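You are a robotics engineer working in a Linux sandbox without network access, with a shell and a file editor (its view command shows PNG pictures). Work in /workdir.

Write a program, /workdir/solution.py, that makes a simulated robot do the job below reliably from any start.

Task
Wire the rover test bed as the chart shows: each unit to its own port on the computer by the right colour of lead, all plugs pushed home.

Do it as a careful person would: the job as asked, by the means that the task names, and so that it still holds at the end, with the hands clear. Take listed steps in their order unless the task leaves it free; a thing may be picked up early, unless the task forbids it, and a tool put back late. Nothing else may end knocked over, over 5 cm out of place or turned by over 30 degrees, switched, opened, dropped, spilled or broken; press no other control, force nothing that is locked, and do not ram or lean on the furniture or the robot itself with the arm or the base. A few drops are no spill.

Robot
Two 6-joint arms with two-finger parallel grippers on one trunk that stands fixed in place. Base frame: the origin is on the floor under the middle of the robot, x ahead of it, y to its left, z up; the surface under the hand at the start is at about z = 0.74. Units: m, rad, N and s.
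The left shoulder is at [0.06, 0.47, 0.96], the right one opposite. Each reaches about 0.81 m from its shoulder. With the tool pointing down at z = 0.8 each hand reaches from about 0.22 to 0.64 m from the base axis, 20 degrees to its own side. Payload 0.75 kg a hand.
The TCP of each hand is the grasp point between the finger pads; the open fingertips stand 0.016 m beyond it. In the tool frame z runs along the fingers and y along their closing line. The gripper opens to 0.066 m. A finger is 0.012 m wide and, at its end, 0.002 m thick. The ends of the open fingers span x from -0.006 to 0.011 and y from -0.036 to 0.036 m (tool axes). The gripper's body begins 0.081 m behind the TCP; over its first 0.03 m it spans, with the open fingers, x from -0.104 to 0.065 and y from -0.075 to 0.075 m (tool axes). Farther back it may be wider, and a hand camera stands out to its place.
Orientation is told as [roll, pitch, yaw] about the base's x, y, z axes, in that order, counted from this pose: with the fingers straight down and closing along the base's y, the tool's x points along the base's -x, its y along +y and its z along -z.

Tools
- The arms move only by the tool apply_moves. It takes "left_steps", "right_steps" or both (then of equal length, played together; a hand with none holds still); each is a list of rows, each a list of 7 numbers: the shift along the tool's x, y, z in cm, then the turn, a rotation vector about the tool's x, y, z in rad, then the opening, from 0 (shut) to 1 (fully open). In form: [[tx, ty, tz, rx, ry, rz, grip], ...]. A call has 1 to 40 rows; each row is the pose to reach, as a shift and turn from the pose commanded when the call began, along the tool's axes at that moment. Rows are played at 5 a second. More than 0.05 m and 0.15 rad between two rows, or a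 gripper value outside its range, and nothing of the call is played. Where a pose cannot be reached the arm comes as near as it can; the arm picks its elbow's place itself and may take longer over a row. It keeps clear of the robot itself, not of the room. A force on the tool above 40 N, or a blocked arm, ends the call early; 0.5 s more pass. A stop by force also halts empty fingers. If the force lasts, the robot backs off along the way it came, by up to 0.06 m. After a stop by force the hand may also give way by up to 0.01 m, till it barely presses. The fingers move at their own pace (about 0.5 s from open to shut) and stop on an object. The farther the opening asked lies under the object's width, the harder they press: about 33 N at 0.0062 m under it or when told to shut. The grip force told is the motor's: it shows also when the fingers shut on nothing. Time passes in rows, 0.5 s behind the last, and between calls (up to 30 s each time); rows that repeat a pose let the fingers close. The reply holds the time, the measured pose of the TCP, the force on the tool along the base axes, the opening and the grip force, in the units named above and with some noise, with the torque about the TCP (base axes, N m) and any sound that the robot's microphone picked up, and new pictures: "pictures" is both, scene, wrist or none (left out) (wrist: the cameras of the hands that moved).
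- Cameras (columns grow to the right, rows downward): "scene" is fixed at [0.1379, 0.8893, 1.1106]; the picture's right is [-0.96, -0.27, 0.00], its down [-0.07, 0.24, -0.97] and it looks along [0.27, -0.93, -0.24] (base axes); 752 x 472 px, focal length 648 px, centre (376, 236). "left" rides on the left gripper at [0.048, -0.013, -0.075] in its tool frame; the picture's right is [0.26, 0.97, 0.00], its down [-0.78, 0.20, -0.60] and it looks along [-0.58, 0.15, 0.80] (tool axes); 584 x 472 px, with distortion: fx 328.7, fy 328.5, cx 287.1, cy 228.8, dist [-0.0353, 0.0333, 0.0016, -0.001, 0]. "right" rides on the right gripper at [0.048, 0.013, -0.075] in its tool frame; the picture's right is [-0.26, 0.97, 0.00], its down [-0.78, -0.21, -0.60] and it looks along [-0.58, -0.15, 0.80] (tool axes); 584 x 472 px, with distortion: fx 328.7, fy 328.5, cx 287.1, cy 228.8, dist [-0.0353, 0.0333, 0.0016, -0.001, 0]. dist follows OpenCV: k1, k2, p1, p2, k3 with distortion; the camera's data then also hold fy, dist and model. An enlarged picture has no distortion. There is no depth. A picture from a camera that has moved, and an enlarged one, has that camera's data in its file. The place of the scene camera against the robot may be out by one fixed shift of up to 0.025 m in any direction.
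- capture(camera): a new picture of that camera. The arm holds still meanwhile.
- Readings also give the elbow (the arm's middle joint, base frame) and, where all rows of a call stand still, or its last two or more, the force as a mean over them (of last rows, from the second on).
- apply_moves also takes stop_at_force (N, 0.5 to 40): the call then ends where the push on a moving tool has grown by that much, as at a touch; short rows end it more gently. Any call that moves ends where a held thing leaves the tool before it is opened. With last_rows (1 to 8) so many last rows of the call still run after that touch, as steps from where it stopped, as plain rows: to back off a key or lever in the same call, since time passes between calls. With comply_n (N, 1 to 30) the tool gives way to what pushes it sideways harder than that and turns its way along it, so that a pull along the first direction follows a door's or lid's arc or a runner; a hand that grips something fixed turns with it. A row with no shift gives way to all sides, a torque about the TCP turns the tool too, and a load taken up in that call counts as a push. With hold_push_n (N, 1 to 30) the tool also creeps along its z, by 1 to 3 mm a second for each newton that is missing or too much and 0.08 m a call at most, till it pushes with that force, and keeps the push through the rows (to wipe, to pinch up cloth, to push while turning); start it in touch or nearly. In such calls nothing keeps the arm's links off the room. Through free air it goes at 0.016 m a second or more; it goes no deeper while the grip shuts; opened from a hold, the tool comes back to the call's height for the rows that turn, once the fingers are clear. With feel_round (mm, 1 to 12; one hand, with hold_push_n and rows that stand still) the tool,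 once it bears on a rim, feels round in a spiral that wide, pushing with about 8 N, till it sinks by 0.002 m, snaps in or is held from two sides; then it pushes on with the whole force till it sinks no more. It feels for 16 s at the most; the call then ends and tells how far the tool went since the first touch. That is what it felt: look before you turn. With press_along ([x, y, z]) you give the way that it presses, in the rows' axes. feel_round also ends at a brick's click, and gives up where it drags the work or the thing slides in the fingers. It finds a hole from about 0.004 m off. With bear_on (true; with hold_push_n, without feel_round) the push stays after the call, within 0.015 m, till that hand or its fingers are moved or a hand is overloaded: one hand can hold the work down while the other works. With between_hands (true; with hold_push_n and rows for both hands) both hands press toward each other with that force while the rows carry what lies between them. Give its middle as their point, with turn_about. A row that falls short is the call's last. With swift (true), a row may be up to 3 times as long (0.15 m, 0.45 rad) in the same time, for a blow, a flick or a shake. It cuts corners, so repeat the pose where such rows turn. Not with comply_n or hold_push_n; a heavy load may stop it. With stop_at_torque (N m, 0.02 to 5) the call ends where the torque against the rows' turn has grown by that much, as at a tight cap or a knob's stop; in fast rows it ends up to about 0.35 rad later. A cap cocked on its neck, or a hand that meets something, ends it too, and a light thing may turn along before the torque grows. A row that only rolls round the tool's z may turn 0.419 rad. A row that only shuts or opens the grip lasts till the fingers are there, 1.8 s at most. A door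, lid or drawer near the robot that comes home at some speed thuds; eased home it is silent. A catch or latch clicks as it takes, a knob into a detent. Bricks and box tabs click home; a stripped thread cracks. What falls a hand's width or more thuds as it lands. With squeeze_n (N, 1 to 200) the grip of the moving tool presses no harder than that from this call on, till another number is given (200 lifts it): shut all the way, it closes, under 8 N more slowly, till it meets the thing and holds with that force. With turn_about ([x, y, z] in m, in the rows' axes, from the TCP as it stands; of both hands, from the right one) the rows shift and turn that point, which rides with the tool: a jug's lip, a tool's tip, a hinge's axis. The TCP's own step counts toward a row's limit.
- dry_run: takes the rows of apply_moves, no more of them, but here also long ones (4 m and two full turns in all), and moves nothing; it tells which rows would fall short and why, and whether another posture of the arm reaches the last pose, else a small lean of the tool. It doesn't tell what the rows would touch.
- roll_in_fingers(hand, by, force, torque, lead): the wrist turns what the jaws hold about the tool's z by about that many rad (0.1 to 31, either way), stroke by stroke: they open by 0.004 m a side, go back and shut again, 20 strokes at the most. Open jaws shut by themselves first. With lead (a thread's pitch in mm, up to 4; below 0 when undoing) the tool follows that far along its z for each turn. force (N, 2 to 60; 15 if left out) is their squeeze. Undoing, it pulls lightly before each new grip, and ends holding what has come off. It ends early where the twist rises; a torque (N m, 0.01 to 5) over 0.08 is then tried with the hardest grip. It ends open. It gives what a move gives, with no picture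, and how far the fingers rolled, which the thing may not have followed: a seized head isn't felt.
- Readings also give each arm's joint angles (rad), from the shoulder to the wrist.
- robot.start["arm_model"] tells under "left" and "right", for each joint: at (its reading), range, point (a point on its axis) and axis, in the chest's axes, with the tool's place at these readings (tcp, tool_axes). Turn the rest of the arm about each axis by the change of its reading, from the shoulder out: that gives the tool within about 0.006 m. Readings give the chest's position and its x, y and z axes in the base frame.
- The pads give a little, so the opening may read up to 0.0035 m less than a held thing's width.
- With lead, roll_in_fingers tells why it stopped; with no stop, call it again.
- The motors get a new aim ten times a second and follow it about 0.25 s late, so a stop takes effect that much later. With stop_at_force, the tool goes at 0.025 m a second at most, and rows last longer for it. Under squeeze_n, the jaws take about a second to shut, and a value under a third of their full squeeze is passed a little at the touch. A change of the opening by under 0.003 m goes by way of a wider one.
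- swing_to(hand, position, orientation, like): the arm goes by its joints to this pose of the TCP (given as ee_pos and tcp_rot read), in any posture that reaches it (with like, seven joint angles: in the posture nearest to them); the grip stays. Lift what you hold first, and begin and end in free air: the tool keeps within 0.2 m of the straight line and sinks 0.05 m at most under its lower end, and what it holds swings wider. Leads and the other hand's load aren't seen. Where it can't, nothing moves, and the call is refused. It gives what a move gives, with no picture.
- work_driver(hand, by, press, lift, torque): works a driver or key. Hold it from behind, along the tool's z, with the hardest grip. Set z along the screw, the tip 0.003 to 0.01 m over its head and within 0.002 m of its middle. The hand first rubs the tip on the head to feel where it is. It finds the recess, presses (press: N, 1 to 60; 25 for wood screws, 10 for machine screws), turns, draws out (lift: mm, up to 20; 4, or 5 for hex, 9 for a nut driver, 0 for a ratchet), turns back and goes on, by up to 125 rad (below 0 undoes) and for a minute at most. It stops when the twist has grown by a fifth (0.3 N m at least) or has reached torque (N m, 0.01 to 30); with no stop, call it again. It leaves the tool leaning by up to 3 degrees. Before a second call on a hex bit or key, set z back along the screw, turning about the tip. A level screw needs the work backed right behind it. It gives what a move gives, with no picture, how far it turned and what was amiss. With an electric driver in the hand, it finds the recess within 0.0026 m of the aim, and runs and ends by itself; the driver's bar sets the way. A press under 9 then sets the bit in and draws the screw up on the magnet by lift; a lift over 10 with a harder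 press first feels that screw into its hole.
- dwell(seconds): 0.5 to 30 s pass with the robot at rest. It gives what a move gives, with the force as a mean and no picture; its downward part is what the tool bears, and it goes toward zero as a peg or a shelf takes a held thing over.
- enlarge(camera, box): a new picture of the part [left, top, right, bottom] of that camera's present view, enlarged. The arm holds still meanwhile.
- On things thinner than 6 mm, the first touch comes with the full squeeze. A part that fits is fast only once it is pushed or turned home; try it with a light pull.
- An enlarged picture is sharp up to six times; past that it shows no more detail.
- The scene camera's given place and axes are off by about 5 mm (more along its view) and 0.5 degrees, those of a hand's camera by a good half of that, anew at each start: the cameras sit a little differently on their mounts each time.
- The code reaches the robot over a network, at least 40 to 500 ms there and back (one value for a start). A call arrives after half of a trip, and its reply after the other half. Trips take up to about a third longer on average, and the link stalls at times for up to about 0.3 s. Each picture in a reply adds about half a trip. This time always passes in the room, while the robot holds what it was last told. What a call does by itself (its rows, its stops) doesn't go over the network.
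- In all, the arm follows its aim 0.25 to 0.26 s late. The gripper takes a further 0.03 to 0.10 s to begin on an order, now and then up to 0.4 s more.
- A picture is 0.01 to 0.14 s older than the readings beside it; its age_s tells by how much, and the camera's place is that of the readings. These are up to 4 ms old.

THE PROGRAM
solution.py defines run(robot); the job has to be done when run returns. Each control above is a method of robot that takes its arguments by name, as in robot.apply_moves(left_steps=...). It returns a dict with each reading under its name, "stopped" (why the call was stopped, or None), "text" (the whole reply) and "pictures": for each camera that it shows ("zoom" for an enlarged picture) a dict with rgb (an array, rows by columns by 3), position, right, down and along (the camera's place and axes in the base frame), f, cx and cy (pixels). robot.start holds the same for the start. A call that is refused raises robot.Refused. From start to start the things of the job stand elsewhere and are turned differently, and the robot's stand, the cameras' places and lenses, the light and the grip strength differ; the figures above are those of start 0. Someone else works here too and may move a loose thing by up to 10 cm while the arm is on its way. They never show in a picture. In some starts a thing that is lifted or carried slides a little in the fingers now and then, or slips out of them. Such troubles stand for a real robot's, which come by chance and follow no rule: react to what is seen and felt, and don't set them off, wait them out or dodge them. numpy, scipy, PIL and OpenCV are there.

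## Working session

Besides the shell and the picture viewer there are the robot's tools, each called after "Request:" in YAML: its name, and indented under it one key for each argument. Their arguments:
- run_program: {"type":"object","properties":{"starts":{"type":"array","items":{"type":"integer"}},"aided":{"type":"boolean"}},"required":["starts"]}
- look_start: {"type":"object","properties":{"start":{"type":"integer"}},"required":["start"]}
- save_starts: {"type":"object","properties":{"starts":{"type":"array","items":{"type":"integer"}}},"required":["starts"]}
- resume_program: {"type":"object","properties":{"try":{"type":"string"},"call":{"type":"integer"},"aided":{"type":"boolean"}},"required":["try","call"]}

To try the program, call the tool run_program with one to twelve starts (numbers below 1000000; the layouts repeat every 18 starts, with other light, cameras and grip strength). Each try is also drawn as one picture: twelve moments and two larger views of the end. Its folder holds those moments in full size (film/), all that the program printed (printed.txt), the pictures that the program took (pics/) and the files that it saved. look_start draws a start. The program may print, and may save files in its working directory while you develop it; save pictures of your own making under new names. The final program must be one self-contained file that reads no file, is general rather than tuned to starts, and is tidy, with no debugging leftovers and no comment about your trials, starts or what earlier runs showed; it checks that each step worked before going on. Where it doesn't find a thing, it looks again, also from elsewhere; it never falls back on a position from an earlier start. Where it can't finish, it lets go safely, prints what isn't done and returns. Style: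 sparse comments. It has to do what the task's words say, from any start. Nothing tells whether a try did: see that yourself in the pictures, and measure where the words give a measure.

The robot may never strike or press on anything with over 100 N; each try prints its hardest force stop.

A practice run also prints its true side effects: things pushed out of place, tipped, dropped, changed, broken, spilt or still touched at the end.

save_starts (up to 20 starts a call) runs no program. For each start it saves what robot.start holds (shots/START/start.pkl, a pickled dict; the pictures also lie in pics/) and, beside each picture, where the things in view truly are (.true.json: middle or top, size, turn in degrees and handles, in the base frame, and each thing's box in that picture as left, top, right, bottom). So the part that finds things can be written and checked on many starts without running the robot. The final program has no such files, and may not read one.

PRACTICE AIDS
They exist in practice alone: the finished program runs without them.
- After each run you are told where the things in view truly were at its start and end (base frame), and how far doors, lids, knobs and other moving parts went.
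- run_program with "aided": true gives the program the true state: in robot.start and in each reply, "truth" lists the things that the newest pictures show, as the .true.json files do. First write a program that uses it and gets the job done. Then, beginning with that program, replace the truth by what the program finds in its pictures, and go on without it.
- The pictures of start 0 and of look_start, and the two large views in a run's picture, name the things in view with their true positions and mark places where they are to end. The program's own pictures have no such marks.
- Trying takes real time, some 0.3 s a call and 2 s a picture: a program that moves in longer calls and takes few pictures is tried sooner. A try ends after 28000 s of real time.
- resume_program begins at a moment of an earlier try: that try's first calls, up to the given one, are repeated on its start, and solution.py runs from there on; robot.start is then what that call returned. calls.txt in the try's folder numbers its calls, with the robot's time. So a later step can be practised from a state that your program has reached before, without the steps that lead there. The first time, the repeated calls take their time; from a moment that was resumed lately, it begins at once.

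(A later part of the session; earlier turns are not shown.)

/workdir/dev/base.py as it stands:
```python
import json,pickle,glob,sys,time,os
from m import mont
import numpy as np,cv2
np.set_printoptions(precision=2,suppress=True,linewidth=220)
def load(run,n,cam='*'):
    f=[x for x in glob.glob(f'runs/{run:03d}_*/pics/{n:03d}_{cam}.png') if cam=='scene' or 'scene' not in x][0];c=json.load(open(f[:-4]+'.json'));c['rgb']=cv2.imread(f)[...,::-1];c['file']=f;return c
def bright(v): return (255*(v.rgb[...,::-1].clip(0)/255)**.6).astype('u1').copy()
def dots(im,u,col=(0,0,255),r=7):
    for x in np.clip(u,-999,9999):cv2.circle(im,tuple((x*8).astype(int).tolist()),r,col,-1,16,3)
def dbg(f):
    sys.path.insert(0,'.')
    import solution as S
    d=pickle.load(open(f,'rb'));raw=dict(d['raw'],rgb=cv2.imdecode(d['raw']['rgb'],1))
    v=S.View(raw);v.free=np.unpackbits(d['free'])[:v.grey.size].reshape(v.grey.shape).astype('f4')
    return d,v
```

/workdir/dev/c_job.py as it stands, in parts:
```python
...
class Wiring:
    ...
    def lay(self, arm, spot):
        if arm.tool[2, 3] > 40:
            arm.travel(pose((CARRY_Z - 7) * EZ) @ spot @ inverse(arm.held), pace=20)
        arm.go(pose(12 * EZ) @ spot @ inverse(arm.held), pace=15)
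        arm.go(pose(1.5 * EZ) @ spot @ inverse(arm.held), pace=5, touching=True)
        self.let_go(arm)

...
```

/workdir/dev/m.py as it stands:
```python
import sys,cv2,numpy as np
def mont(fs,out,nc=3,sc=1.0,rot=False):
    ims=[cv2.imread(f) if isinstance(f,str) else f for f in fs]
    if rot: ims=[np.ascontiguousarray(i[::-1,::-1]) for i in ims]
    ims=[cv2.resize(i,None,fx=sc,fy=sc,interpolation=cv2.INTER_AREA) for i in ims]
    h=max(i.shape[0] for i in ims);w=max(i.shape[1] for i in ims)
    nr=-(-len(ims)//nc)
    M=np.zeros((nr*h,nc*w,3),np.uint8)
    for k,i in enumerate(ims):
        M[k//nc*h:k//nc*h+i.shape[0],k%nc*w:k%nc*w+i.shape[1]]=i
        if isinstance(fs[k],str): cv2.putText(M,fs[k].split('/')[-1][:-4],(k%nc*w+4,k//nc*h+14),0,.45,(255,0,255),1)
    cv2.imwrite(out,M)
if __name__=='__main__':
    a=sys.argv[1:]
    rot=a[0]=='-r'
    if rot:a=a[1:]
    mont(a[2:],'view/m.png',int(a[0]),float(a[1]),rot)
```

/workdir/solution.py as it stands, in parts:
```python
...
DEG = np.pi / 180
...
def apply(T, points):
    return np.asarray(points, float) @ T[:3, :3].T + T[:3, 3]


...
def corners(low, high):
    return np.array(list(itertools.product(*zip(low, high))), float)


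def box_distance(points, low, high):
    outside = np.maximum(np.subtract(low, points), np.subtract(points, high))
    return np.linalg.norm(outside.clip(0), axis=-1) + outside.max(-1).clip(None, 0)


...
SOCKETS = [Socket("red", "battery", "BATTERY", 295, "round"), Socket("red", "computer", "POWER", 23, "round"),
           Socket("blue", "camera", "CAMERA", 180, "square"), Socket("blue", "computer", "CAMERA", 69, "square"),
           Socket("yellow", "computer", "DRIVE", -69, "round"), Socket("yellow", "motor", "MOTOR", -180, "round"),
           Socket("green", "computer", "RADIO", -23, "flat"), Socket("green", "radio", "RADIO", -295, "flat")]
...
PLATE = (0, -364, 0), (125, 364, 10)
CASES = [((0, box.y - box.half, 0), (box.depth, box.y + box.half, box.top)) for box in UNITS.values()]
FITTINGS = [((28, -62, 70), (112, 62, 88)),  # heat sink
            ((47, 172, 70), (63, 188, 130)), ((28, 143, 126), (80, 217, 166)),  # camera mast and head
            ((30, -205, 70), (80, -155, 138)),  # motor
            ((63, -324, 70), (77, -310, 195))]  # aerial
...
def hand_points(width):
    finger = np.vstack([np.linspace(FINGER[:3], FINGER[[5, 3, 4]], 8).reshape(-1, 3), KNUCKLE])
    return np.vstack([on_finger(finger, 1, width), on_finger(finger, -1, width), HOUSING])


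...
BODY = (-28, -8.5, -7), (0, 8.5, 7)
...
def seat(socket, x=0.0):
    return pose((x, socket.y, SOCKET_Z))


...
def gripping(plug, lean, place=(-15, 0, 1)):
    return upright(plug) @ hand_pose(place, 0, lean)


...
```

View /workdir/view/m.png

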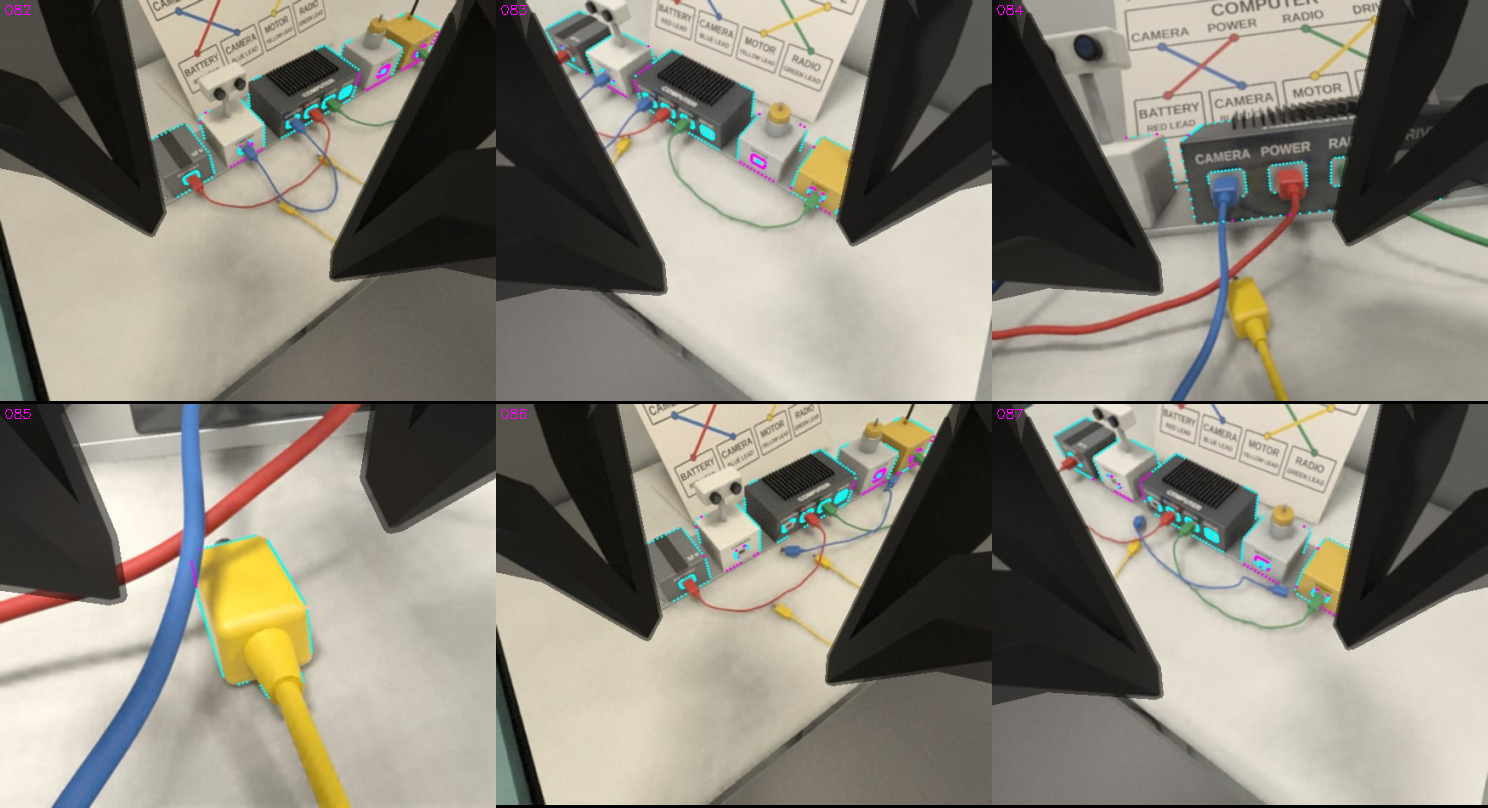

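```bash
cd /workdir; cat dev/t2.py; python3 -c "
import pickle
d=pickle.load(open('dev/lay.pkl','rb'));print(type(d),len(d)); x=d[0];print(x if not isinstance(x,dict) else {k:(v if len(str(v))<300 else str(v)[:300]) for k,v in x.items()})"; ls view; ls shots/0 shots/0/pics
```

```text
from base import *
sys.path.insert(0,'.')
from solution import *
B=pickle.load(open('dev/beds.pkl','rb'));LAY=pickle.load(open('dev/lay.pkl','rb'))
ims=[];tt=0
for s in range(18):
  st=pickle.load(open(f'shots/{s}/start.pkl','rb'))
  class R:
    start=st
    def capture(camera):return st
  for side in('left','right'):
    a=Arm(R,side);v=a.look();cam=inverse(B[s,side][0])@a.camera
    out=[];t0=time.time()
    for c in CHART:
      F=find_plugs(v,cam,c)
      tr=[LAY[s][0]@p for p in LAY[s][1][c]]
      for sc,P,f in F:
        P=B[s,side][0]@P;t=min(tr,key=lambda t:apart(t,P))
        out.append(f"{c[0]}{sc:.2f}/{f.share:.1f}/{apart(t,P):.0f}/{wrap(heading(P)-heading(t))/DEG:.0f}")
      for t in tr:
        u=v.project(apply(inverse(a.camera)@t,corners((-55,-28,0),(20,28,0))))
        if (v.inside(u)&(sample(v.free,u)>.5)).all() and not any(apart(t,B[s,side][0]@P)<50 for _,P,_ in F):out.append('MISS'+c)
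    tt+=time.time()-t0
    print(s,side[0],*out)
print(tt/36)
<class 'dict'> 18
(array([[  1.        ,   0.        ,   0.        , 494.52733279],
       [  0.        ,   1.        ,   0.        ,  84.40996164],
       [  0.        ,   0.        ,   1.        , 740.        ],
       [  0.        ,   0.        ,   0.        ,   1.        ]]), {'red': [array([[ 9.78147601e-01,  2.07911691e-01,  0.00000000e+00,
        -5.28769712e+01],
       [-2.07911691e-01,  9.78147601e-01,  0.00000000e+00,
         2.22263451e+02],
       [ 0.00000000e+00,  0.00000000e+00,  1.00000000e+00,
         7.00000000e+00],
       [ 0.00000000e+00,  0.00000000e+00,  0.00000000e+00,
         1.00000000e+00]]), array([[  0.9781476 ,   0.20791169,   0.        , -79.87697118],
       [ -0.20791169,   0.9781476 ,   0.        ,  95.26345131],
       [  0.        ,   0.        ,   1.        ,   7.        ],
       [  0.        ,   0.        ,   0.        ,   1.        ]])], 'blue': [array([[   0.98480775,   -0.17364818,    0.        , -135.77040874],
       [   0.17364818,    0.98480775,    0.        ,  -22.6315908 ],
       [   0.        ,    0.        ,    1.        ,    7.        ],
       [   0.        ,    0.        ,    0.        ,    1.        ]]), array([[   0.98162718,   -0.190809  ,    0.        , -111.82129785],
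       [   0.190809  ,    0.98162718,    0.        , -150.35701772],
       [   0.        ,    0.        ,    1.        ,    7.        ],
       [   0.        ,    0.        ,    0.        ,    1.        ]])], 'green': [array([[   0.99254615,    0.12186934,    0.        ,  -47.64659436],
       [  -0.12186934,    0.99254615,    0.        , -114.35987114],
       [   0.        ,    0.        ,    1.        ,    7.        ],
       [   0.        ,    0.        ,    0.        ,    1.        ]]), array([[ 9.92546152e-01,  1.21869343e-01,  0.00000000e+00,
        -6.26465944e+01],
       [-1.21869343e-01,  9.92546152e-01,  0.00000000e+00,
        -2.43359871e+02],
       [ 0.00000000e+00,  0.00000000e+00,  1.00000000e+00,
         7.00000000e+00],
       [ 0.00000000e+00,  0.00000000e+00,  0.00000000e+00,
         1.00000000e+00]])], 'yellow': [array([[ 9.98629535e-01, -5.23359562e-02,  0.00000000e+00,
        -1.20549260e+02],
       [ 5.23359562e-02,  9.98629535e-01,  0.00000000e+00,
         5.84274137e+01],
       [ 0.00000000e+00,  0.00000000e+00,  1.00000000e+00,
         7.00000000e+00],
       [ 0.00000000e+00,  0.00000000e+00,  0.00000000e+00,
         1.00000000e+00]]), array([[ 9.98629535e-01, -5.23359562e-02,  0.00000000e+00,
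        -1.14549260e+02],
       [ 5.23359562e-02,  9.98629535e-01,  0.00000000e+00,
        -7.15725863e+01],
       [ 0.00000000e+00,  0.00000000e+00,  1.00000000e+00,
         7.00000000e+00],
       [ 0.00000000e+00,  0.00000000e+00,  0.00000000e+00,
         1.00000000e+00]])]})
m.png
m2.png
sc0.png
sc1.png
sc2.png
shots/0:
pics
start.pkl

shots/0/pics:
000_left.json
000_left.png
000_left.true.json
000_right.json
000_right.png
000_right.true.json
000_scene.json
000_scene.png
000_scene.true.json
```

```bash
cd /workdir; grep -v "  bed " runs/015_start0/log.txt | grep -v -e hover -e near | cut -c1-130 | awk '/push/{ if ($0 ~ /snap/ || 1) {last=$0; n++; next} } { if (n) {print "  x" n last; n=0}; print }' | head -150
```

```text
#1 fingers left 0.99 [ 3.4 -0.9  0.2 -0.1 -0.4 -0.1]
#2 first left 350 0.96 5 [485.3  81.9 739.7  -0.6   0.3   1.9]
#5 fingers right 1.00 [-0.2 -2.9  2.9  0.2 -0.1  0.1]
#6 first right 262 0.97 4 [493.6  92.2 750.7   1.8  -2.1  -1.5]
 survey 19.30 r(-45,227,-12) r(-72,97,-14) b(-130,-19,14) b(-106,-147,16) y(-112,59,-2) y(-106,-68,-1) g(-55,-235,-2) g(-40,-110,-
 plan red BATTERY 295 left 0.40 42.00 [-45.3 227.1   7.   -0.4  -0.2 -11.6] None
   grip [ 0.9 -0.2 -0.3] 16.00 [-3.6  1.1  3.1]
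#13   held 76 0.78 [-14.7  -0.4   0.8] [ 0.  -0.1 -0.2]
#15   held 77 0.79 [-14.8  -0.4   0.8] [ 0.1  0.  -0.1]
   settled [ 0.4  0.1 -0.4] [ 0.4  0.4  2.4  0.7 -0.4 -0.3]
  x4   push 6.50 [ 2.6  0.6 -0.8  0.1  0.5  0. ] [-14.4   2.5  10.8] snap
#18   inspect BATTERY 77 0.97 [ 0.3  0.  -0.   0.8  0.3  0.4]
 survey 69.90 r(-72,97,-26) b(-130,-19,16) b(-111,-149,17) y(-110,-76,-1) y(-113,58,-3) g(-58,-241,-4) g(-44,-115,-8) []
 plan red POWER 23 left 0.26 39.00 [-71.7  97.5   6.9  -3.5   0.3 -25.6] None
   grip [ 0.3 -0.5 -0.3] 16.00 [-0.5 -0.7 -0.1]
#23   held 75 0.76 [-14.9  -0.4   0.8] [-0.   0.  -0.2]
#25   held 74 0.75 [-15.   -0.4   0.8] [ 0.   0.1 -0. ]
   settled [ 0.2 -0.1 -0.2] [ 0.9  0.7  1.6  2.1 -0.6 -1.4]
  x5   push 10.00 [ 2.2  0.3 -1.1  0.8  0.8  0.2] [-17.6  15.6  10.9] snap
#28   inspect POWER 78 0.97 [ 0.   0.   0.   1.9 -0.1 -0.4]
 survey 110.70 b(-106,-148,14) b(-130,-19,16) y(-123,-81,-1) y(-112,57,-3) g(-71,-248,-2) g(-57,-123,-9) []
 plan green RADIO -295 right 0.41 21.00 [ -70.9 -247.8    6.8    6.1    0.2   -2.4] None
 plan green RADIO -295 right 0.01 30.00 [ -56.8 -239.8    7.6    3.     1.5   -4.9] None
   grip [-0.8  0.2 -0.2] 16.00 [-0.5  0.3  2.2]
#34   held 78 0.76 [-15.    0.1   1.9] [-0.1 -3.8 -0.3]
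#36   held 80 0.78 [-15.4   0.2   2.1] [-0.1  0.3 -0.4]
   settled [ 0.2 -0.1 -0.1] [ 0.7  0.5  1.9 -0.7  0.5  1.3]
  x5   push 11.00 [ 3.2 -0.7 -0.8 -0.4  0.9 -0.3] [-17.7 -10.1  11.6] snap
#39   inspect RADIO 82 0.96 [-0.2  0.1 -0.  -1.6 -0.4 -1.6]
 survey 110.70 b(-131,-18,15) b(-106,-146,20) y(-113,60,-2) y(-107,-66,6) g(-41,-107,8) []
 plan green RADIO -23 left 0.11 33.00 [ -40.7 -107.4    7.    -0.4   -0.1    7.5] None
   grip [-0.2 -0.2  0.4] 16.00 [-5.8  9.4  2.3]
#44   held 83 0.79 [-15.4  -0.2   1.6] [ 0.  -1.2 -0. ]
#46   held 83 0.79 [-15.5  -0.3   1.7] [-0.   0.1  0.1]
   settled [-0.3 -0.1  0.3] [ 1.   0.8  1.4 -0.7  0.8  1.4]
  x3   push 4.00 [-6.1 -0.9 -1.1  0.8  0.9 -0.1] [-16.2  12.4   9.4] 
   NOSNAP
#48   held 85 0.81 [-15.4  -0.3   1.6] [-0.   0.6 -0. ]
#50   held 85 0.81 [-15.7  -0.3   1.8] [-0.  -0.2  0.2]
   settled [ 0.1 -0.2  0.1] [ 1.   0.8  1.4 -0.7  0.8  1.4]
  x2   push 0.50 [-6.8 -2.  -2.1  0.4  0.5 -0.3] [-11.6   8.6   3.9] 
   NOSNAP
#52   held 82 0.80 [-15.2  -0.2   1.6] [-0.   0.  -0.1]
#54   held 84 0.80 [-15.6  -0.3   1.7] [0.  0.1 0.1]
   settled [ 0.1 -0.3 -0.2] [ 1.   0.8  1.4 -0.7  0.8  1.4]
  x3   push 4.00 [-4.3 -0.2 -0.7  0.8  0.8  0.2] [-14.5  13.9   6.3] 
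   NOSNAP
#56   held 84 0.80 [-15.3  -0.2   1.6] [-0.   0.7 -0.1]
#58   held 82 0.79 [-15.5  -0.3   1.7] [0.1 0.3 0. ]
   settled [-0.2 -0.  -0.2] [ 1.   0.8  1.4 -0.7  0.8  1.5]
  x3   push 4.00 [-5.8 -0.6 -1.4  0.8  0.7  0.2] [-15.8  14.8   8.2] 
   NOSNAP
#60   held 80 0.78 [-15.3  -0.3   1.6] [ 0.  -0.3 -0.1]
#62   held 82 0.79 [-15.6  -0.3   1.7] [0.1 0.2 0. ]
   settled [0.3 0.1 0.3] [ 1.   0.8  1.4 -0.7  0.8  1.5]
  x3   push 4.00 [-4.3 -0.2 -0.6  0.2  0.6 -0.1] [-13.6  11.6   6.1] 
   NOSNAP
#64   held 75 0.75 [-15.2  -0.2   1.6] [-0.   1.2 -0.2]
#66   held 82 0.80 [-15.6  -0.3   1.8] [0.  0.2 0.1]
   settled [-0.1 -0.   0.3] [ 1.   0.8  1.4 -0.7  0.8  1.5]
  x3   push 4.00 [-5.9 -1.1 -1.3  0.5  0.8  0.4] [-17.6  14.8   9.2] 
   NOSNAP
 TROUBLE the green plug did not go into RADIO
 EXTRA blue [(np.float64(0.4385051690408109), array([-129.8,  -18.6,    6.9,    1.2,   -4.5,   17. ])), (np.float64(0.373321639569
 survey 255.20 b(-130,-19,17) b(-93,-125,24) y(-112,58,-3) y(-106,-65,9) g(-79,-15,35) []
 plan blue CAMERA 180 left 0.10 30.00 [-129.8  -18.6    6.9    1.2   -4.5   17. ] None
   grip [-1.  -0.9  0.5] 16.00 [-1.4  1.4  0.5]
#72   held 87 0.81 [-15.1  -0.3   0.8] [ 0.  -1.8 -0.8]
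#74   held 87 0.81 [-15.4  -0.3   0.9] [ 0.   0.1 -0.7]
   settled [-0.2  0.5 -0.4] [ 0.6  0.4  2.  -0.8  0.4  1.4]
  x5   push 7.00 [ 1.5  0.2 -0.8  0.6  0.6  0.2] [-14.2   5.6   8.8] snap
#77   inspect CAMERA 79 0.94 [-0.5 -0.1 -0.   0.8 -0.3  1.2]
 EXTRA blue [(np.float64(0.38466901468715964), array([-110.7, -123.3,    6.9,   -3.2,    2.7,  -59.7]))]
 survey 297.20 b(-111,-123,-60) y(-112,58,-2) y(-106,-66,6) g(-81,-15,31) []
 plan blue CAMERA 69 left 0.05 30.00 [-110.7 -123.3    6.9   -3.2    2.7  -59.7] None
   grip [-0.4 -0.1 -1.2] 16.00 [ 0.  -0.1  0.1]
#82   held 88 0.81 [-14.1  -0.3   2.1] [ 0.1 -1.1 -0.6]
#84   held 85 0.79 [-14.2  -0.3   2.2] [ 0.1 -0.2 -0.6]
   settled [-0.4  0.2 -0.5] [ 0.8  0.6  1.7 -0.7  0.6  1.4]
  x6   push 10.50 [ 1.9  0.1 -1.2  1.   1.  -0. ] [-18.7  12.    9.7] snap
#87   inspect CAMERA 78 0.92 [-0.2 -0.  -0.   1.5 -0.4  0.7]
 survey 338.40 y(-106,-66,4) y(-112,62,4) g(-83,-16,40) []
 plan yellow MOTOR -180 left 2.20 18.00 [-106.   -66.3    7.     0.2   -0.3    4. ] [-56. -90.   7.   0.   0.   0.]
   grip [-0.4 -0.   0.3] 16.00 [-3.3  6.   2.9]
 survey 362.60 y(-58,-87,5) y(-110,63,15) g(-119,-49,33) []
 plan yellow MOTOR -180 right 1.35 12.00 [-57.7 -87.2   7.1  -0.1   0.4   5.1] None
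   grip [-0.4 -0.8 -1.6] 16.00 [1.3 2.1 0. ]
#96   held 86 0.75 [-12.2   0.1  -1.1] [0.  0.9 1.1]
#98   held 85 0.73 [-12.2   0.2  -1.1] [ 0.  -0.2  1. ]
   settled [-0.9 -0.3  0.4] [ 0.8  0.8  1.2 -0.2  1.   1. ]
  x3   push 3.00 [-7.  -0.7 -0.1 -0.9  1.4  0.2] [-15.3 -12.3   7.3] 
   NOSNAP
#100   held 88 0.76 [-12.2   0.1  -1. ] [-0.  -1.   0.3]
#102   held 85 0.73 [-12.3   0.1  -1. ] [ 0.  -0.3  0.3]
   settled [-1.1 -0.5  0.3] [ 0.8  0.8  1.2 -0.2  1.   1. ]
  x3   push 3.00 [-6.6 -0.8 -0.3 -0.9  1.2 -0.1] [-18.4 -14.    9.6] 
   NOSNAP
#104   held 86 0.74 [-12.2   0.1  -0.9] [ 0.  -0.4  0.2]
#106   held 83 0.72 [-12.3   0.2  -0.9] [ 0.  -0.3  0.2]
   settled [-0.4  0.1 -0.5] [ 0.8  0.8  1.2 -0.2  1.   0.9]
  x3   push 3.00 [-6.4 -0.5  0.4 -0.7  1.3 -0. ] [-17.5 -13.5   8.6] 
   NOSNAP
#108   held 86 0.74 [-12.3   0.1  -0.9] [0.1 0.1 0.1]
#110   held 83 0.72 [-12.3   0.2  -0.9] [-0.  -0.2  0.1]
   settled [-0.9 -0.3  0.1] [ 0.8  0.8  1.2 -0.2  1.   0.9]
  x3   push 3.00 [-6.3 -0.9 -0.4 -1.   1.2  0.2] [-17.2 -14.2   9.1] 
   NOSNAP
#112   held 89 0.76 [-12.3   0.1  -1. ] [ 0.  -1.6  0. ]
#114   held 87 0.73 [-12.4   0.1  -0.8] [-0.  -0.3  0.1]
   settled [-0.8 -0.4  0.2] [ 0.8  0.8  1.2 -0.1  1.   0.9]
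  x3   push 3.00 [-6.3 -0.7  0.5 -1.2  1.5  0.1] [-13.1 -10.7   8.5] 
   NOSNAP
#116   held 87 0.74 [-12.4   0.1  -0.9] [-0.  -0.2  0. ]
#118   held 84 0.71 [-12.4   0.1  -0.9] [-0.  -0.3  0. ]
   settled [-0.1  0.9  0.8] [ 0.8  0.8  1.2 -0.1  1.   0.9]
  x3   push 3.00 [-6.4 -0.5  0.5 -0.7  1.   0.4] [-17.6 -13.2   8.6] 
   NOSNAP
 TROUBLE the yellow plug did not go into MOTOR
 survey 362.60 y(-76,-178,2) y(-109,65,53) g(-135,-68,31) []
 plan green RADIO -23 left 0.00 33.00 [-134.8  -68.4    7.    -1.2    4.5   31.3] None
   grip [-0.9  0.4 -0.9] 16.00 [ 0.2 -3.3  2.3]
#124   held 76 0.76 [-19.8  -0.3   1.7] [ 0.1 -1.6 -0.3]
#126   held 76 0.76 [-19.9  -0.3   1.7] [ 0.1  0.2 -0.2]
   settled [ 0.1 -0.4  0.4] [ 1.   0.8  1.4 -0.7  0.8  1.4]
  x3   push 4.00 [-5.7 -0.6 -2.7  0.8  0.7 -0.1] [-14.5  13.5   7.9] 
   NOSNAP
#128   held 78 0.78 [-19.9  -0.3   1.8] [ 0.   0.3 -0.3]
#130   held 78 0.78 [-20.   -0.3   1.9] [0.1 0.2 0. ]
   settled [ 0.8 -0.4 -0. ] [ 1.   0.8  1.4 -0.7  0.8  1.5]
  x2   push 0.50 [-6.5 -2.3 -2.   0.4  0.5  0.3] [-11.6   9.4   3.2] 
   NOSNAP
#132   held 76 0.78 [-19.7  -0.2   1.6] [ 0.   0.1 -0.2]
#134   held 75 0.75 [-20.   -0.3   1.8] [ 0.  -0.1  0. ]
   settled [-0.  -0.5  0.4] [ 1.   0.8  1.4 -0.7  0.8  1.5]
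  x2   push 0.50 [-6.6 -2.1  0.   0.2  0.3 -0.1] [-10.    8.9   4.1] 
   NOSNAP
#136   held 76 0.78 [-19.7  -0.3   1.6] [ 0.   0.1 -0.1]
#138   held 78 0.78 [-19.8  -0.3   1.7] [ 0.1 -0.  -0.1]
   settled [0.6 0.2 0.3] [ 1.   0.8  1.4 -0.7  0.8  1.5]
  x2   push 0.50 [-6.7 -2.4 -2.8  0.4  0.3 -0.3] [-9.5  8.   3.1] 
   NOSNAP
#140   held 80 0.80 [-19.7  -0.3   1.7] [ 0.  -0.  -0.2]
#142   held 79 0.80 [-19.8  -0.3   1.7] [ 0.1  0.2 -0.1]
   settled [-0.2 -0.5  0.2] [ 1.   0.8  1.4 -0.7  0.8  1.5]
  x6   push 14.50 [ 2.2  0.3 -1.3  1.1  1.1  0.4] [-17.6  12.1  10.3] snap
#145   inspect RADIO 73 0.91 [-0.  -0.  -0.   1.3 -0.4  1.3]
 survey 556.50 y(-77,-178,-1) y(-110,65,52) []
 plan yellow DRIVE -69 left 0.00 33.00 [-110.3   65.5    7.1   -0.1   -0.6   52.3] None
   grip [ 0.2 -0.3 -0.2] 16.00 [-1.7  1.1  3.8]
#150   held 83 0.79 [-15.1  -0.2   1.6] [-0.1 -0.2  0.1]
```

```bash
cd /workdir; cat > dev/an17.py <<'E'
from base import *
for r in sys.argv[1:]:
  L=pickle.load(open(f'runs/{r}/log.pkl','rb'))
  for side in('left','right'):
    D=[l for l in L if l[0]==side]
    if len(D)<5: continue
    tau=np.array([-l[6].T@np.r_[np.array(l[4])/1000,l[5]] for l in D]);dq=np.array([l[2]-l[1] for l in D]);lag=np.array([l[3][:,0] for l in D])
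    print(r,side,len(D),'band',D[-1][3][:,1]*1000,'lag',lag.mean(0)*1000,lag.std(0)*1000)
    for j in range(6):
      A=np.c_[dq[:,j]-lag[:,j],np.ones(len(D))];c=np.linalg.lstsq(A,tau[:,j],rcond=None)[0]
      A2=np.c_[dq[:,j],np.ones(len(D))];c2=np.linalg.lstsq(A2,tau[:,j],rcond=None)[0]
      print('  ',j,c,round((A@c-tau[:,j]).std(),3),'|',c2,round((A2@c2-tau[:,j]).std(),3),'range',tau[:,j].min().round(2),tau[:,j].max().round(2))
E
python3 dev/an17.py 015_start0 015_start2; grep -A3 settled runs/015_start0/log.txt | cut -c1-90 | sed -n 1,75p
```

```text
015_start0 left 57 band [ 5.28 12.64  6.09  1.46  1.42  2.16] lag [  2.35 -10.83   8.18  -5.3   -5.94   7.84] [2.1  4.64 2.5  4.23 4.12 4.07]
   0 [62.95  0.35] 0.43 | [70.31  0.29] 0.427 range -1.96 0.81
   1 [135.77  -1.17] 0.784 | [80.61  0.52] 0.756 range -0.8 2.85
   2 [118.1   -1.74] 0.888 | [88.35 -2.81] 0.911 range -5.11 -0.09
   3 [20.52 -0.47] 0.197 | [20.65 -0.36] 0.212 range -1.12 -0.17
   4 [104.35  -0.73] 0.786 | [92.   -0.29] 0.647 range -4.2 3.15
   5 [-0.1  -0.08] 0.051 | [-0.78 -0.07] 0.051 range -0.23 0.03
015_start0 right 41 band [ 6.31 12.73  8.16  1.62  2.69  3.8 ] lag [  0.15  -5.51   2.22 -10.94  -2.58   6.06] [0.93 1.57 1.67 2.92 2.11 3.02]
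   0 [63.04  0.25] 0.311 | [54.59  0.12] 0.314 range -1.39 -0.01
   1 [80.5  -0.34] 0.713 | [125.3   -0.38] 0.675 range -0.63 3.18
   2 [78.11 -2.46] 0.696 | [46.06 -2.99] 0.724 range -4.82 -1.3
   3 [14.1  -0.39] 0.116 | [13.22 -0.25] 0.112 range -0.78 -0.23
   4 [66.81 -1.9 ] 0.467 | [66.97 -1.72] 0.441 range -4.18 -0.87
   5 [-1.31 -0.14] 0.052 | [ 1.65 -0.13] 0.052 range -0.26 -0.04
015_start2 left 33 band [ 4.89 12.18  7.54  2.51  2.34  5.03] lag [ 0.23 -6.53  4.58 -5.06  0.86  3.64] [1.1  2.77 3.45 5.56 3.79 3.93]
   0 [52.42  0.52] 0.4 | [57.43  0.58] 0.378 range -1.5 0.64
   1 [196.12  -2.18] 0.663 | [144.66  -0.44] 0.613 range -0.74 2.39
   2 [134.06  -1.2 ] 0.799 | [72.73 -2.46] 0.849 range -5.09 -1.86
   3 [24.22 -0.48] 0.135 | [26.9  -0.32] 0.158 range -1.11 -0.3
   4 [141.66  -0.08] 1.037 | [127.53  -0.3 ] 0.761 range -4.55 3.86
   5 [-3.86 -0.14] 0.064 | [-0.46 -0.11] 0.068 range -0.24 0.02
015_start2 right 25 band [ 5.32 10.96  6.12  1.37  2.23  3.5 ] lag [-1.95 -3.72  3.69 -8.33 -6.56  4.44] [1.87 3.51 2.42 5.29 3.5  2.31]
   0 [92.28  0.77] 0.303 | [84.75  0.83] 0.367 range -2.08 0.57
   1 [214.4   -1.95] 0.606 | [65.7  0.4] 0.742 range -0.32 2.7
   2 [144.52  -1.33] 0.774 | [113.25  -2.18] 0.803 range -6.22 -1.7
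   3 [18.22 -0.53] 0.116 | [14.41 -0.43] 0.132 range -0.89 -0.31
   4 [82.27 -0.85] 0.492 | [79.51 -0.36] 0.618 range -3.57 0.08
   5 [-0.3  -0.08] 0.039 | [ 0.14 -0.08] 0.039 range -0.18 0.0
   settled [ 0.4  0.1 -0.4] [ 0.4  0.4  2.4  0.7 -0.4 -0.3]
   push -4.00 [-5.6  0.6 -0.5 -0.2  0.2  0.2] [-6.8  1.4  2.7] 
   push -0.50 [-3.2  0.7 -0.8 -0.3  0.4  0.3] [-10.    1.    6.1] 
   push 3.00 [-1.3  0.5 -0.9 -0.1  0.5  0.2] [-14.    2.7  12.1] 
--
   settled [ 0.2 -0.1 -0.2] [ 0.9  0.7  1.6  2.1 -0.6 -1.4]
   push -4.00 [-5.7  0.8 -0.6  0.4  0.3  0.1] [-7.   6.   3.8] 
   push -0.50 [-4.5  0.4 -0.7  0.4  0.4  0. ] [-10.9   9.7   7. ] 
   push 3.00 [-2.6  0.4 -0.9  0.5  0.6  0.1] [-13.3  11.2   8.2] 
--
   settled [ 0.2 -0.1 -0.1] [ 0.7  0.5  1.9 -0.7  0.5  1.3]
   push -3.00 [-5.4  0.4 -0.9 -0.1  0.1 -0.1] [-5.9 -3.7  3. ] 
   push 0.50 [-4.3  0.1 -0.8 -0.2  0.2 -0.2] [-9.1 -4.8  4.5] 
   push 4.00 [-2.1 -0.4 -0.9 -0.1  0.6 -0.3] [-12.4  -6.6   7.3] 
--
   settled [-0.3 -0.1  0.3] [ 1.   0.8  1.4 -0.7  0.8  1.4]
   push -3.00 [-6.5 -0.5 -0.9  0.2  0.5 -0.2] [-7.7  8.1  3.7] 
   push 0.50 [-6.2 -0.6 -1.1  0.4  0.7 -0. ] [-13.4  12.4   5.5] 
   push 4.00 [-6.1 -0.9 -1.1  0.8  0.9 -0.1] [-16.2  12.4   9.4] 
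--
   settled [ 0.1 -0.2  0.1] [ 1.   0.8  1.4 -0.7  0.8  1.4]
   push -3.00 [-6.9 -1.9 -1.1  0.   0.3 -0.4] [-6.7  5.7  1.1] 
   push 0.50 [-6.8 -2.  -2.1  0.4  0.5 -0.3] [-11.6   8.6   3.9] 
   NOSNAP
--
   settled [ 0.1 -0.3 -0.2] [ 1.   0.8  1.4 -0.7  0.8  1.4]
   push -3.00 [-6.5 -0.2  0.3  0.2  0.4  0.2] [-5.1  5.1  3. ] 
   push 0.50 [-6.  -0.3 -0.8  0.5  0.6  0.2] [-11.9  10.3   4.2] 
   push 4.00 [-4.3 -0.2 -0.7  0.8  0.8  0.2] [-14.5  13.9   6.3] 
--
   settled [-0.2 -0.  -0.2] [ 1.   0.8  1.4 -0.7  0.8  1.5]
   push -3.00 [-6.2 -0.5 -1.1  0.3  0.4  0.2] [-6.4  4.8  2.5] 
   push 0.50 [-5.9 -0.7 -1.3  0.5  0.5  0.3] [-15.1  12.7   7.4] 
   push 4.00 [-5.8 -0.6 -1.4  0.8  0.7  0.2] [-15.8  14.8   8.2] 
--
   settled [0.3 0.1 0.3] [ 1.   0.8  1.4 -0.7  0.8  1.5]
   push -3.00 [-6.  -0.3 -0.6 -0.1  0.3 -0.1] [-6.1  8.2  3.5] 
   push 0.50 [-5.2 -0.3 -0.5 -0.   0.4 -0.2] [-9.7  8.1  4.1] 
   push 4.00 [-4.3 -0.2 -0.6  0.2  0.6 -0.1] [-13.6  11.6   6.1] 
--
   settled [-0.1 -0.   0.3] [ 1.   0.8  1.4 -0.7  0.8  1.5]
   push -3.00 [-6.1 -1.  -0.9 -0.2  0.2  0.1] [-8.2  8.5  4.1] 
   push 0.50 [-5.9 -1.1 -1.1  0.2  0.5  0.1] [-12.5  10.6   5.6] 
   push 4.00 [-5.9 -1.1 -1.3  0.5  0.8  0.4] [-17.6  14.8   9.2] 
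--
   settled [-0.2  0.5 -0.4] [ 0.6  0.4  2.  -0.8  0.4  1.4]
   push -7.00 [-8.9  0.2 -0.5  0.   0.   0.1] [-6.8  1.6  3.2] 
   push -3.50 [-6.8  0.1 -0.8  0.1  0.2  0.1] [-9.2  4.5  4.5] 
   push 0.00 [-4.   0.2 -0.6  0.2  0.3  0.1] [-12.1   4.4   6.4] 
--
   settled [-0.4  0.2 -0.5] [ 0.8  0.6  1.7 -0.7  0.6  1.4]
   push -7.00 [-8.8  0.1 -0.8  0.1  0.2 -0.1] [-5.3  3.3  1.9] 
   push -3.50 [-7.1  0.1 -0.7  0.3  0.7  0.1] [-8.3  5.1  4.1] 
   push 0.00 [-3.8  0.3 -0.7  0.4  0.6  0.2] [-11.4   8.5   6.5] 
--
   settled [-0.9 -0.3  0.4] [ 0.8  0.8  1.2 -0.2  1.   1. ]
   push -4.00 [-8.9 -0.4  0.4 -0.5  0.6  0.1] [-12.9  -8.4   5.5] 
   push -0.50 [-7.4 -0.7  0.1 -0.8  0.9 -0. ] [-13.9 -11.3   7.3] 
   push 3.00 [-7.  -0.7 -0.1 -0.9  1.4  0.2] [-15.3 -12.3   7.3] 
--
   settled [-1.1 -0.5  0.3] [ 0.8  0.8  1.2 -0.2  1.   1. ]
   push -4.00 [-8.9 -0.5  0.1 -0.5  0.6  0.1] [-10.7  -9.    5.3] 
   push -0.50 [-7.4 -0.6  0.  -1.   0.8  0.1] [-12.2 -10.2   7.6] 
   push 3.00 [-6.6 -0.8 -0.3 -0.9  1.2 -0.1] [-18.4 -14.    9.6] 
--
   settled [-0.4  0.1 -0.5] [ 0.8  0.8  1.2 -0.2  1.   0.9]
   push -4.00 [-8.8 -0.1  0.5 -0.2  0.8 -0. ] [-10.9  -8.7   3.9] 
   push -0.50 [-7.  -0.4  0.7 -0.4  0.9 -0.1] [-14.  -11.1   6.7] 
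   push 3.00 [-6.4 -0.5  0.4 -0.7  1.3 -0. ] [-17.5 -13.5   8.6] 
--
   settled [-0.9 -0.3  0.1] [ 0.8  0.8  1.2 -0.2  1.   0.9]
   push -4.00 [-8.7 -0.7 -0.3 -0.5  0.7 -0. ] [-11.8  -8.3   4. ] 
   push -0.50 [-7.3 -0.7 -0.5 -0.6  0.7  0. ] [-12.7 -10.5   6.7] 
   push 3.00 [-6.3 -0.9 -0.4 -1.   1.2  0.2] [-17.2 -14.2   9.1] 
--
```

```bash
cd /workdir; cat > dev/an17.py <<'E'
from base import *
for r in sys.argv[1:]:
  L=pickle.load(open(f'runs/{r}/log.pkl','rb'))
  for side in('left','right'):
    D=[l for l in L if l[0]==side]
    if len(D)<5: continue
    tau=np.array([-l[6].T@np.r_[np.array(l[4])/1000,l[5]] for l in D]);dq=np.array([l[2]-l[1] for l in D]);lag=np.array([l[3][:,0] for l in D])
    g=np.r_[0,np.cumsum(np.abs(np.diff(lag,axis=0)).sum(1)>0)]
    G=np.eye(g.max()+1)[g]
    print(r,side,len(D),g.max())
    for j in range(6):
      A=np.c_[dq[:,j],G];c=np.linalg.lstsq(A,tau[:,j],rcond=None)[0];s=(A@c-tau[:,j]).std()
      print('  ',j,c[0].round(1),'+-',(s*np.sqrt(np.linalg.inv(A.T@A)[0,0])).round(1),s.round(3))
    if r.endswith('2') and side=='left':
      for l,t,d,la in list(zip(D,tau,dq,lag))[12:26]:print(l[4],np.array(l[5]),t,(d-la)*1000)
E
python3 dev/an17.py 015_start0 015_start2
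```

```text
015_start0 left 57 15
   0 62.8 +- 11.7 0.346
   1 198.7 +- 44.1 0.553
   2 243.9 +- 32.0 0.663
   3 33.9 +- 4.2 0.136
   4 80.9 +- 5.1 0.291
   5 1.2 +- 1.7 0.038
015_start0 right 41 12
   0 58.9 +- 19.8 0.273
   1 132.8 +- 56.9 0.619
   2 130.7 +- 30.2 0.547
   3 17.2 +- 3.5 0.092
   4 58.2 +- 5.8 0.313
   5 -2.2 +- 2.3 0.045
015_start2 left 33 5
   0 51.4 +- 10.7 0.327
   1 370.9 +- 59.1 0.49
   2 158.9 +- 40.4 0.715
   3 29.5 +- 3.1 0.109
   4 77.3 +- 4.5 0.267
   5 -5.7 +- 3.0 0.053
[-4.5  4.3  1.5] [ 0.02 -0.02  0.06] [ 0.44 -0.28 -1.94 -0.32 -0.99 -0.04] [ -6.8   12.27 -10.37   3.97  -2.45 -13.85]
[-6.6  5.4  3.2] [-0.06 -0.05  0.06] [ 0.26  0.27 -2.23 -0.42 -1.2  -0.09] [ -9.99  14.13 -13.    -2.11  -4.45 -10.93]
[-10.1   6.1   5.1] [-0.1  -0.03  0.07] [-0.49  0.76 -2.78 -0.67 -1.42 -0.11] [-11.29  13.73 -11.18  -4.44 -12.77 -11.84]
[-12.9   8.1   8.2] [ 0.11 -0.11  0.19] [-0.38  1.67 -3.27 -0.65 -2.13 -0.11] [-14.9   15.65 -13.44  -8.18 -18.2   -6.7 ]
[-15.2   8.7  10.3] [ 0.17 -0.02  0.31] [-0.71  2.27 -3.55 -0.84 -2.46 -0.18] [-20.17  16.15 -17.46 -11.34 -22.27  -4.71]
[-18.3  10.1  10.2] [ 0.15 -0.04  0.29] [-1.09  1.71 -4.74 -1.11 -2.83 -0.17] [-23.57  16.84 -21.29 -12.77 -24.7   -6.95]
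[-19.6  10.1  12. ] [0.19 0.07 0.24] [-1.5   2.39 -4.65 -1.11 -2.92 -0.1 ] [-23.2   16.97 -21.27 -17.17 -24.48  -6.73]
[-6.9  7.3  1.5] [-0.06 -0.03  0.04] [ 0.15 -0.74 -2.69 -0.53 -1.66 -0.07] [ -6.07  12.59 -10.25   0.43  -0.34  -8.8 ]
[-8.4  8.   3.7] [ 0.   -0.12  0.1 ] [-0.12  0.28 -2.47 -0.45 -1.9  -0.09] [ -8.85  15.89 -16.45  -0.54   0.69 -12.74]
[-9.8  9.3  4.3] [ 0.04 -0.1   0.13] [-0.11  0.28 -2.9  -0.52 -2.28 -0.1 ] [ -9.23  14.12  -9.1  -10.77  -9.94  -2.8 ]
[-12.6  12.3   7.4] [-0.01  0.01  0.26] [ 0.1   1.35 -3.25 -0.68 -3.   -0.23] [-12.59  16.47 -15.11 -15.21 -14.15  -6.76]
[-18.1  15.8   9.6] [-0.05 -0.14  0.17] [-0.82  1.73 -4.36 -0.94 -3.83 -0.18] [-17.01  16.08 -14.8  -15.32 -21.84  -3.64]
[-18.7  17.4  10.4] [ 0.03 -0.14  0.23] [-0.35  1.84 -4.67 -0.86 -4.27 -0.19] [-21.71  17.23 -17.18 -17.18 -28.74  -2.88]
[-16.7  15.3   9.5] [0.18 0.1  0.34] [-0.24  1.55 -4.26 -0.89 -4.04 -0.2 ] [-23.74  17.12 -17.17 -16.1  -33.92  -3.05]
015_start2 right 25 4
   0 77.7 +- 10.9 0.222
   1 320.5 +- 50.7 0.431
   2 162.5 +- 35.8 0.73
   3 20.0 +- 4.5 0.108
   4 54.8 +- 5.8 0.238
   5 1.4 +- 2.3 0.038
```

```bash
cd /workdir; python3 dev/m.py 3 0.85 runs/015_start0/dbg/{097,099,103,047,051,143}.jpg; grep -e "^#9[5-9]" -e "^#10[0-3]" -e "^#4[5-9]" -e "^#5[01]"  runs/015_start0/log.txt
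```

```text
#45   bed left 1 74 1.00 [ 1.  -0.1 -0.3] [-0.1 -0.2 -0.1] 
#46   held 83 0.79 [-15.5  -0.3   1.7] [-0.   0.1  0.1]
#47   bed left 1 92 1.00 [ 0.1 -0.2  0.2] [ 0.  -0.  -0.1] 
#48   held 85 0.81 [-15.4  -0.3   1.6] [-0.   0.6 -0. ]
#49   bed left 1 80 1.00 [ 0.7 -0.  -0.2] [-0.1 -0.1  0. ] 
#50   held 85 0.81 [-15.7  -0.3   1.8] [-0.  -0.2  0.2]
#51   bed left 1 101 1.00 [-0.1  0.2 -0.1] [ 0.1  0.  -0. ] 
#95   near [1.0, 0.77, 1.0, 0.8] 124 [-1.7 -1.7 -0.7  1.4 -0.3  0.1] [-60.6 -90.3   5.3   1.8  -0.9   4.4]
#96   held 86 0.75 [-12.2   0.1  -1.1] [0.  0.9 1.1]
#97   bed right 1 88 1.00 [2.1 4.  1.4] [ 0.7 -0.7  0.7] 
#98   held 85 0.73 [-12.2   0.2  -1.1] [ 0.  -0.2  1. ]
#99   bed right 1 67 1.00 [0.9 0.7 0.5] [ 0.3 -0.2 -0.2] 
#100   held 88 0.76 [-12.2   0.1  -1. ] [-0.  -1.   0.3]
#101   bed right 1 87 1.00 [1.8 1.9 0.7] [ 0.3 -0.5  0.6] 
#102   held 85 0.73 [-12.3   0.1  -1. ] [ 0.  -0.3  0.3]
#103   bed right 1 68 1.00 [0.8 0.9 0.4] [ 0.3 -0.2 -0.1] 
```

View /workdir/view/m.png

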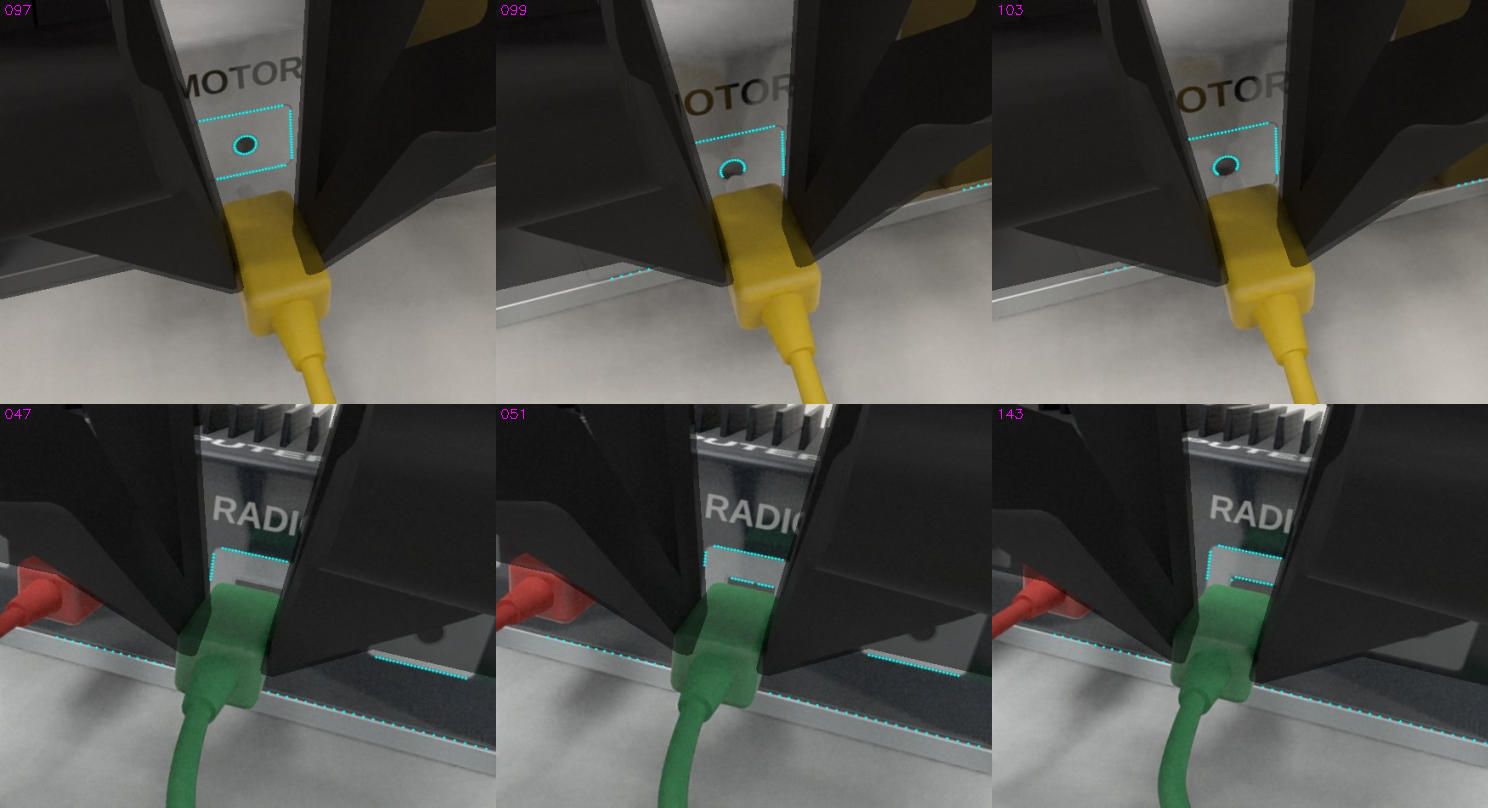

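```bash
cd /workdir; cat > dev/t3.py <<'E'
from base import *
sys.path.insert(0,'.')
from solution import *
LAY=pickle.load(open('dev/lay.pkl','rb'))
col=dict(red=(40,40,220),blue=(220,90,30),green=(40,160,40),yellow=(0,190,230))
ims=[]
for s in range(18):
    im=np.full((200,520,3),255,'u1')
    P=lambda p:np.c_[260-np.atleast_2d(p)[:,1]/2,25-np.atleast_2d(p)[:,0]/2].round().astype(np.int32)
    cv2.polylines(im,[P([(0,-364,0),(0,364,0)])],0,(0,0,0))
    bx,by=LAY[s][0][:2,3]
    cv2.polylines(im,[P([(182-bx,-500,0),(182-bx,500,0)])],0,(150,150,150))
    cv2.circle(im,tuple(P((200-bx,-by,0))[0].tolist()),3,(0,0,0),-1)
    for k in SOCKETS: cv2.circle(im,tuple(P((10,k.y,0))[0].tolist()),5,col[k.colour],-1)
    for c,(a,b) in LAY[s][1].items():
        for p in(a,b):cv2.fillConvexPoly(im,cv2.convexHull(P(apply(p,corners(*BODY)))),col[c])
        t=np.linspace(0,1,30)[:,None];c0,c1,c2,c3=apply(a,(-40,0,0)),apply(a,(-200,0,0)),apply(b,(-200,0,0)),apply(b,(-40,0,0))
        cv2.polylines(im,[P((1-t)**3*c0+3*t*(1-t)**2*c1+3*t*t*(1-t)*c2+t**3*c3)],0,col[c],2)
    cv2.putText(im,f'{s} bed {bx:.0f},{by:.0f}',(2,12),0,.4,(0,0,0));im[-1]=im[:,-1]=0
    ims.append(im)
mont(ims,'view/m.png',3,1)
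for lean in (12,15,18,21,24,30,45):
  out=[]
  for k in SOCKETS:
    pts=apply(gripping(seat(k),lean*DEG),hand_points(16));D=box_distance(pts[:,None],*np.swapaxes([PLATE]+CASES+FITTINGS,0,1))
    out.append(f'{D[:,:6].min():.0f}/{D[:,6:].min():.0f}')
  print(lean,*out)
E
python3 dev/t3.py
```

```text
12 6/3 6/31 6/-13 6/-1 6/15 6/10 6/31 6/0
15 8/3 8/34 8/-9 8/-1 8/18 8/15 8/34 8/0
18 9/3 9/37 9/-6 9/-1 9/20 9/17 9/37 9/5
21 10/3 10/39 10/-3 10/-1 10/23 10/21 10/39 10/12
24 10/3 10/40 10/-1 10/-1 10/27 10/25 10/40 10/19
30 10/11 10/42 10/11 10/11 10/36 10/34 10/42 10/33
45 11/39 11/46 11/39 11/39 11/46 11/48 11/46 11/61
```

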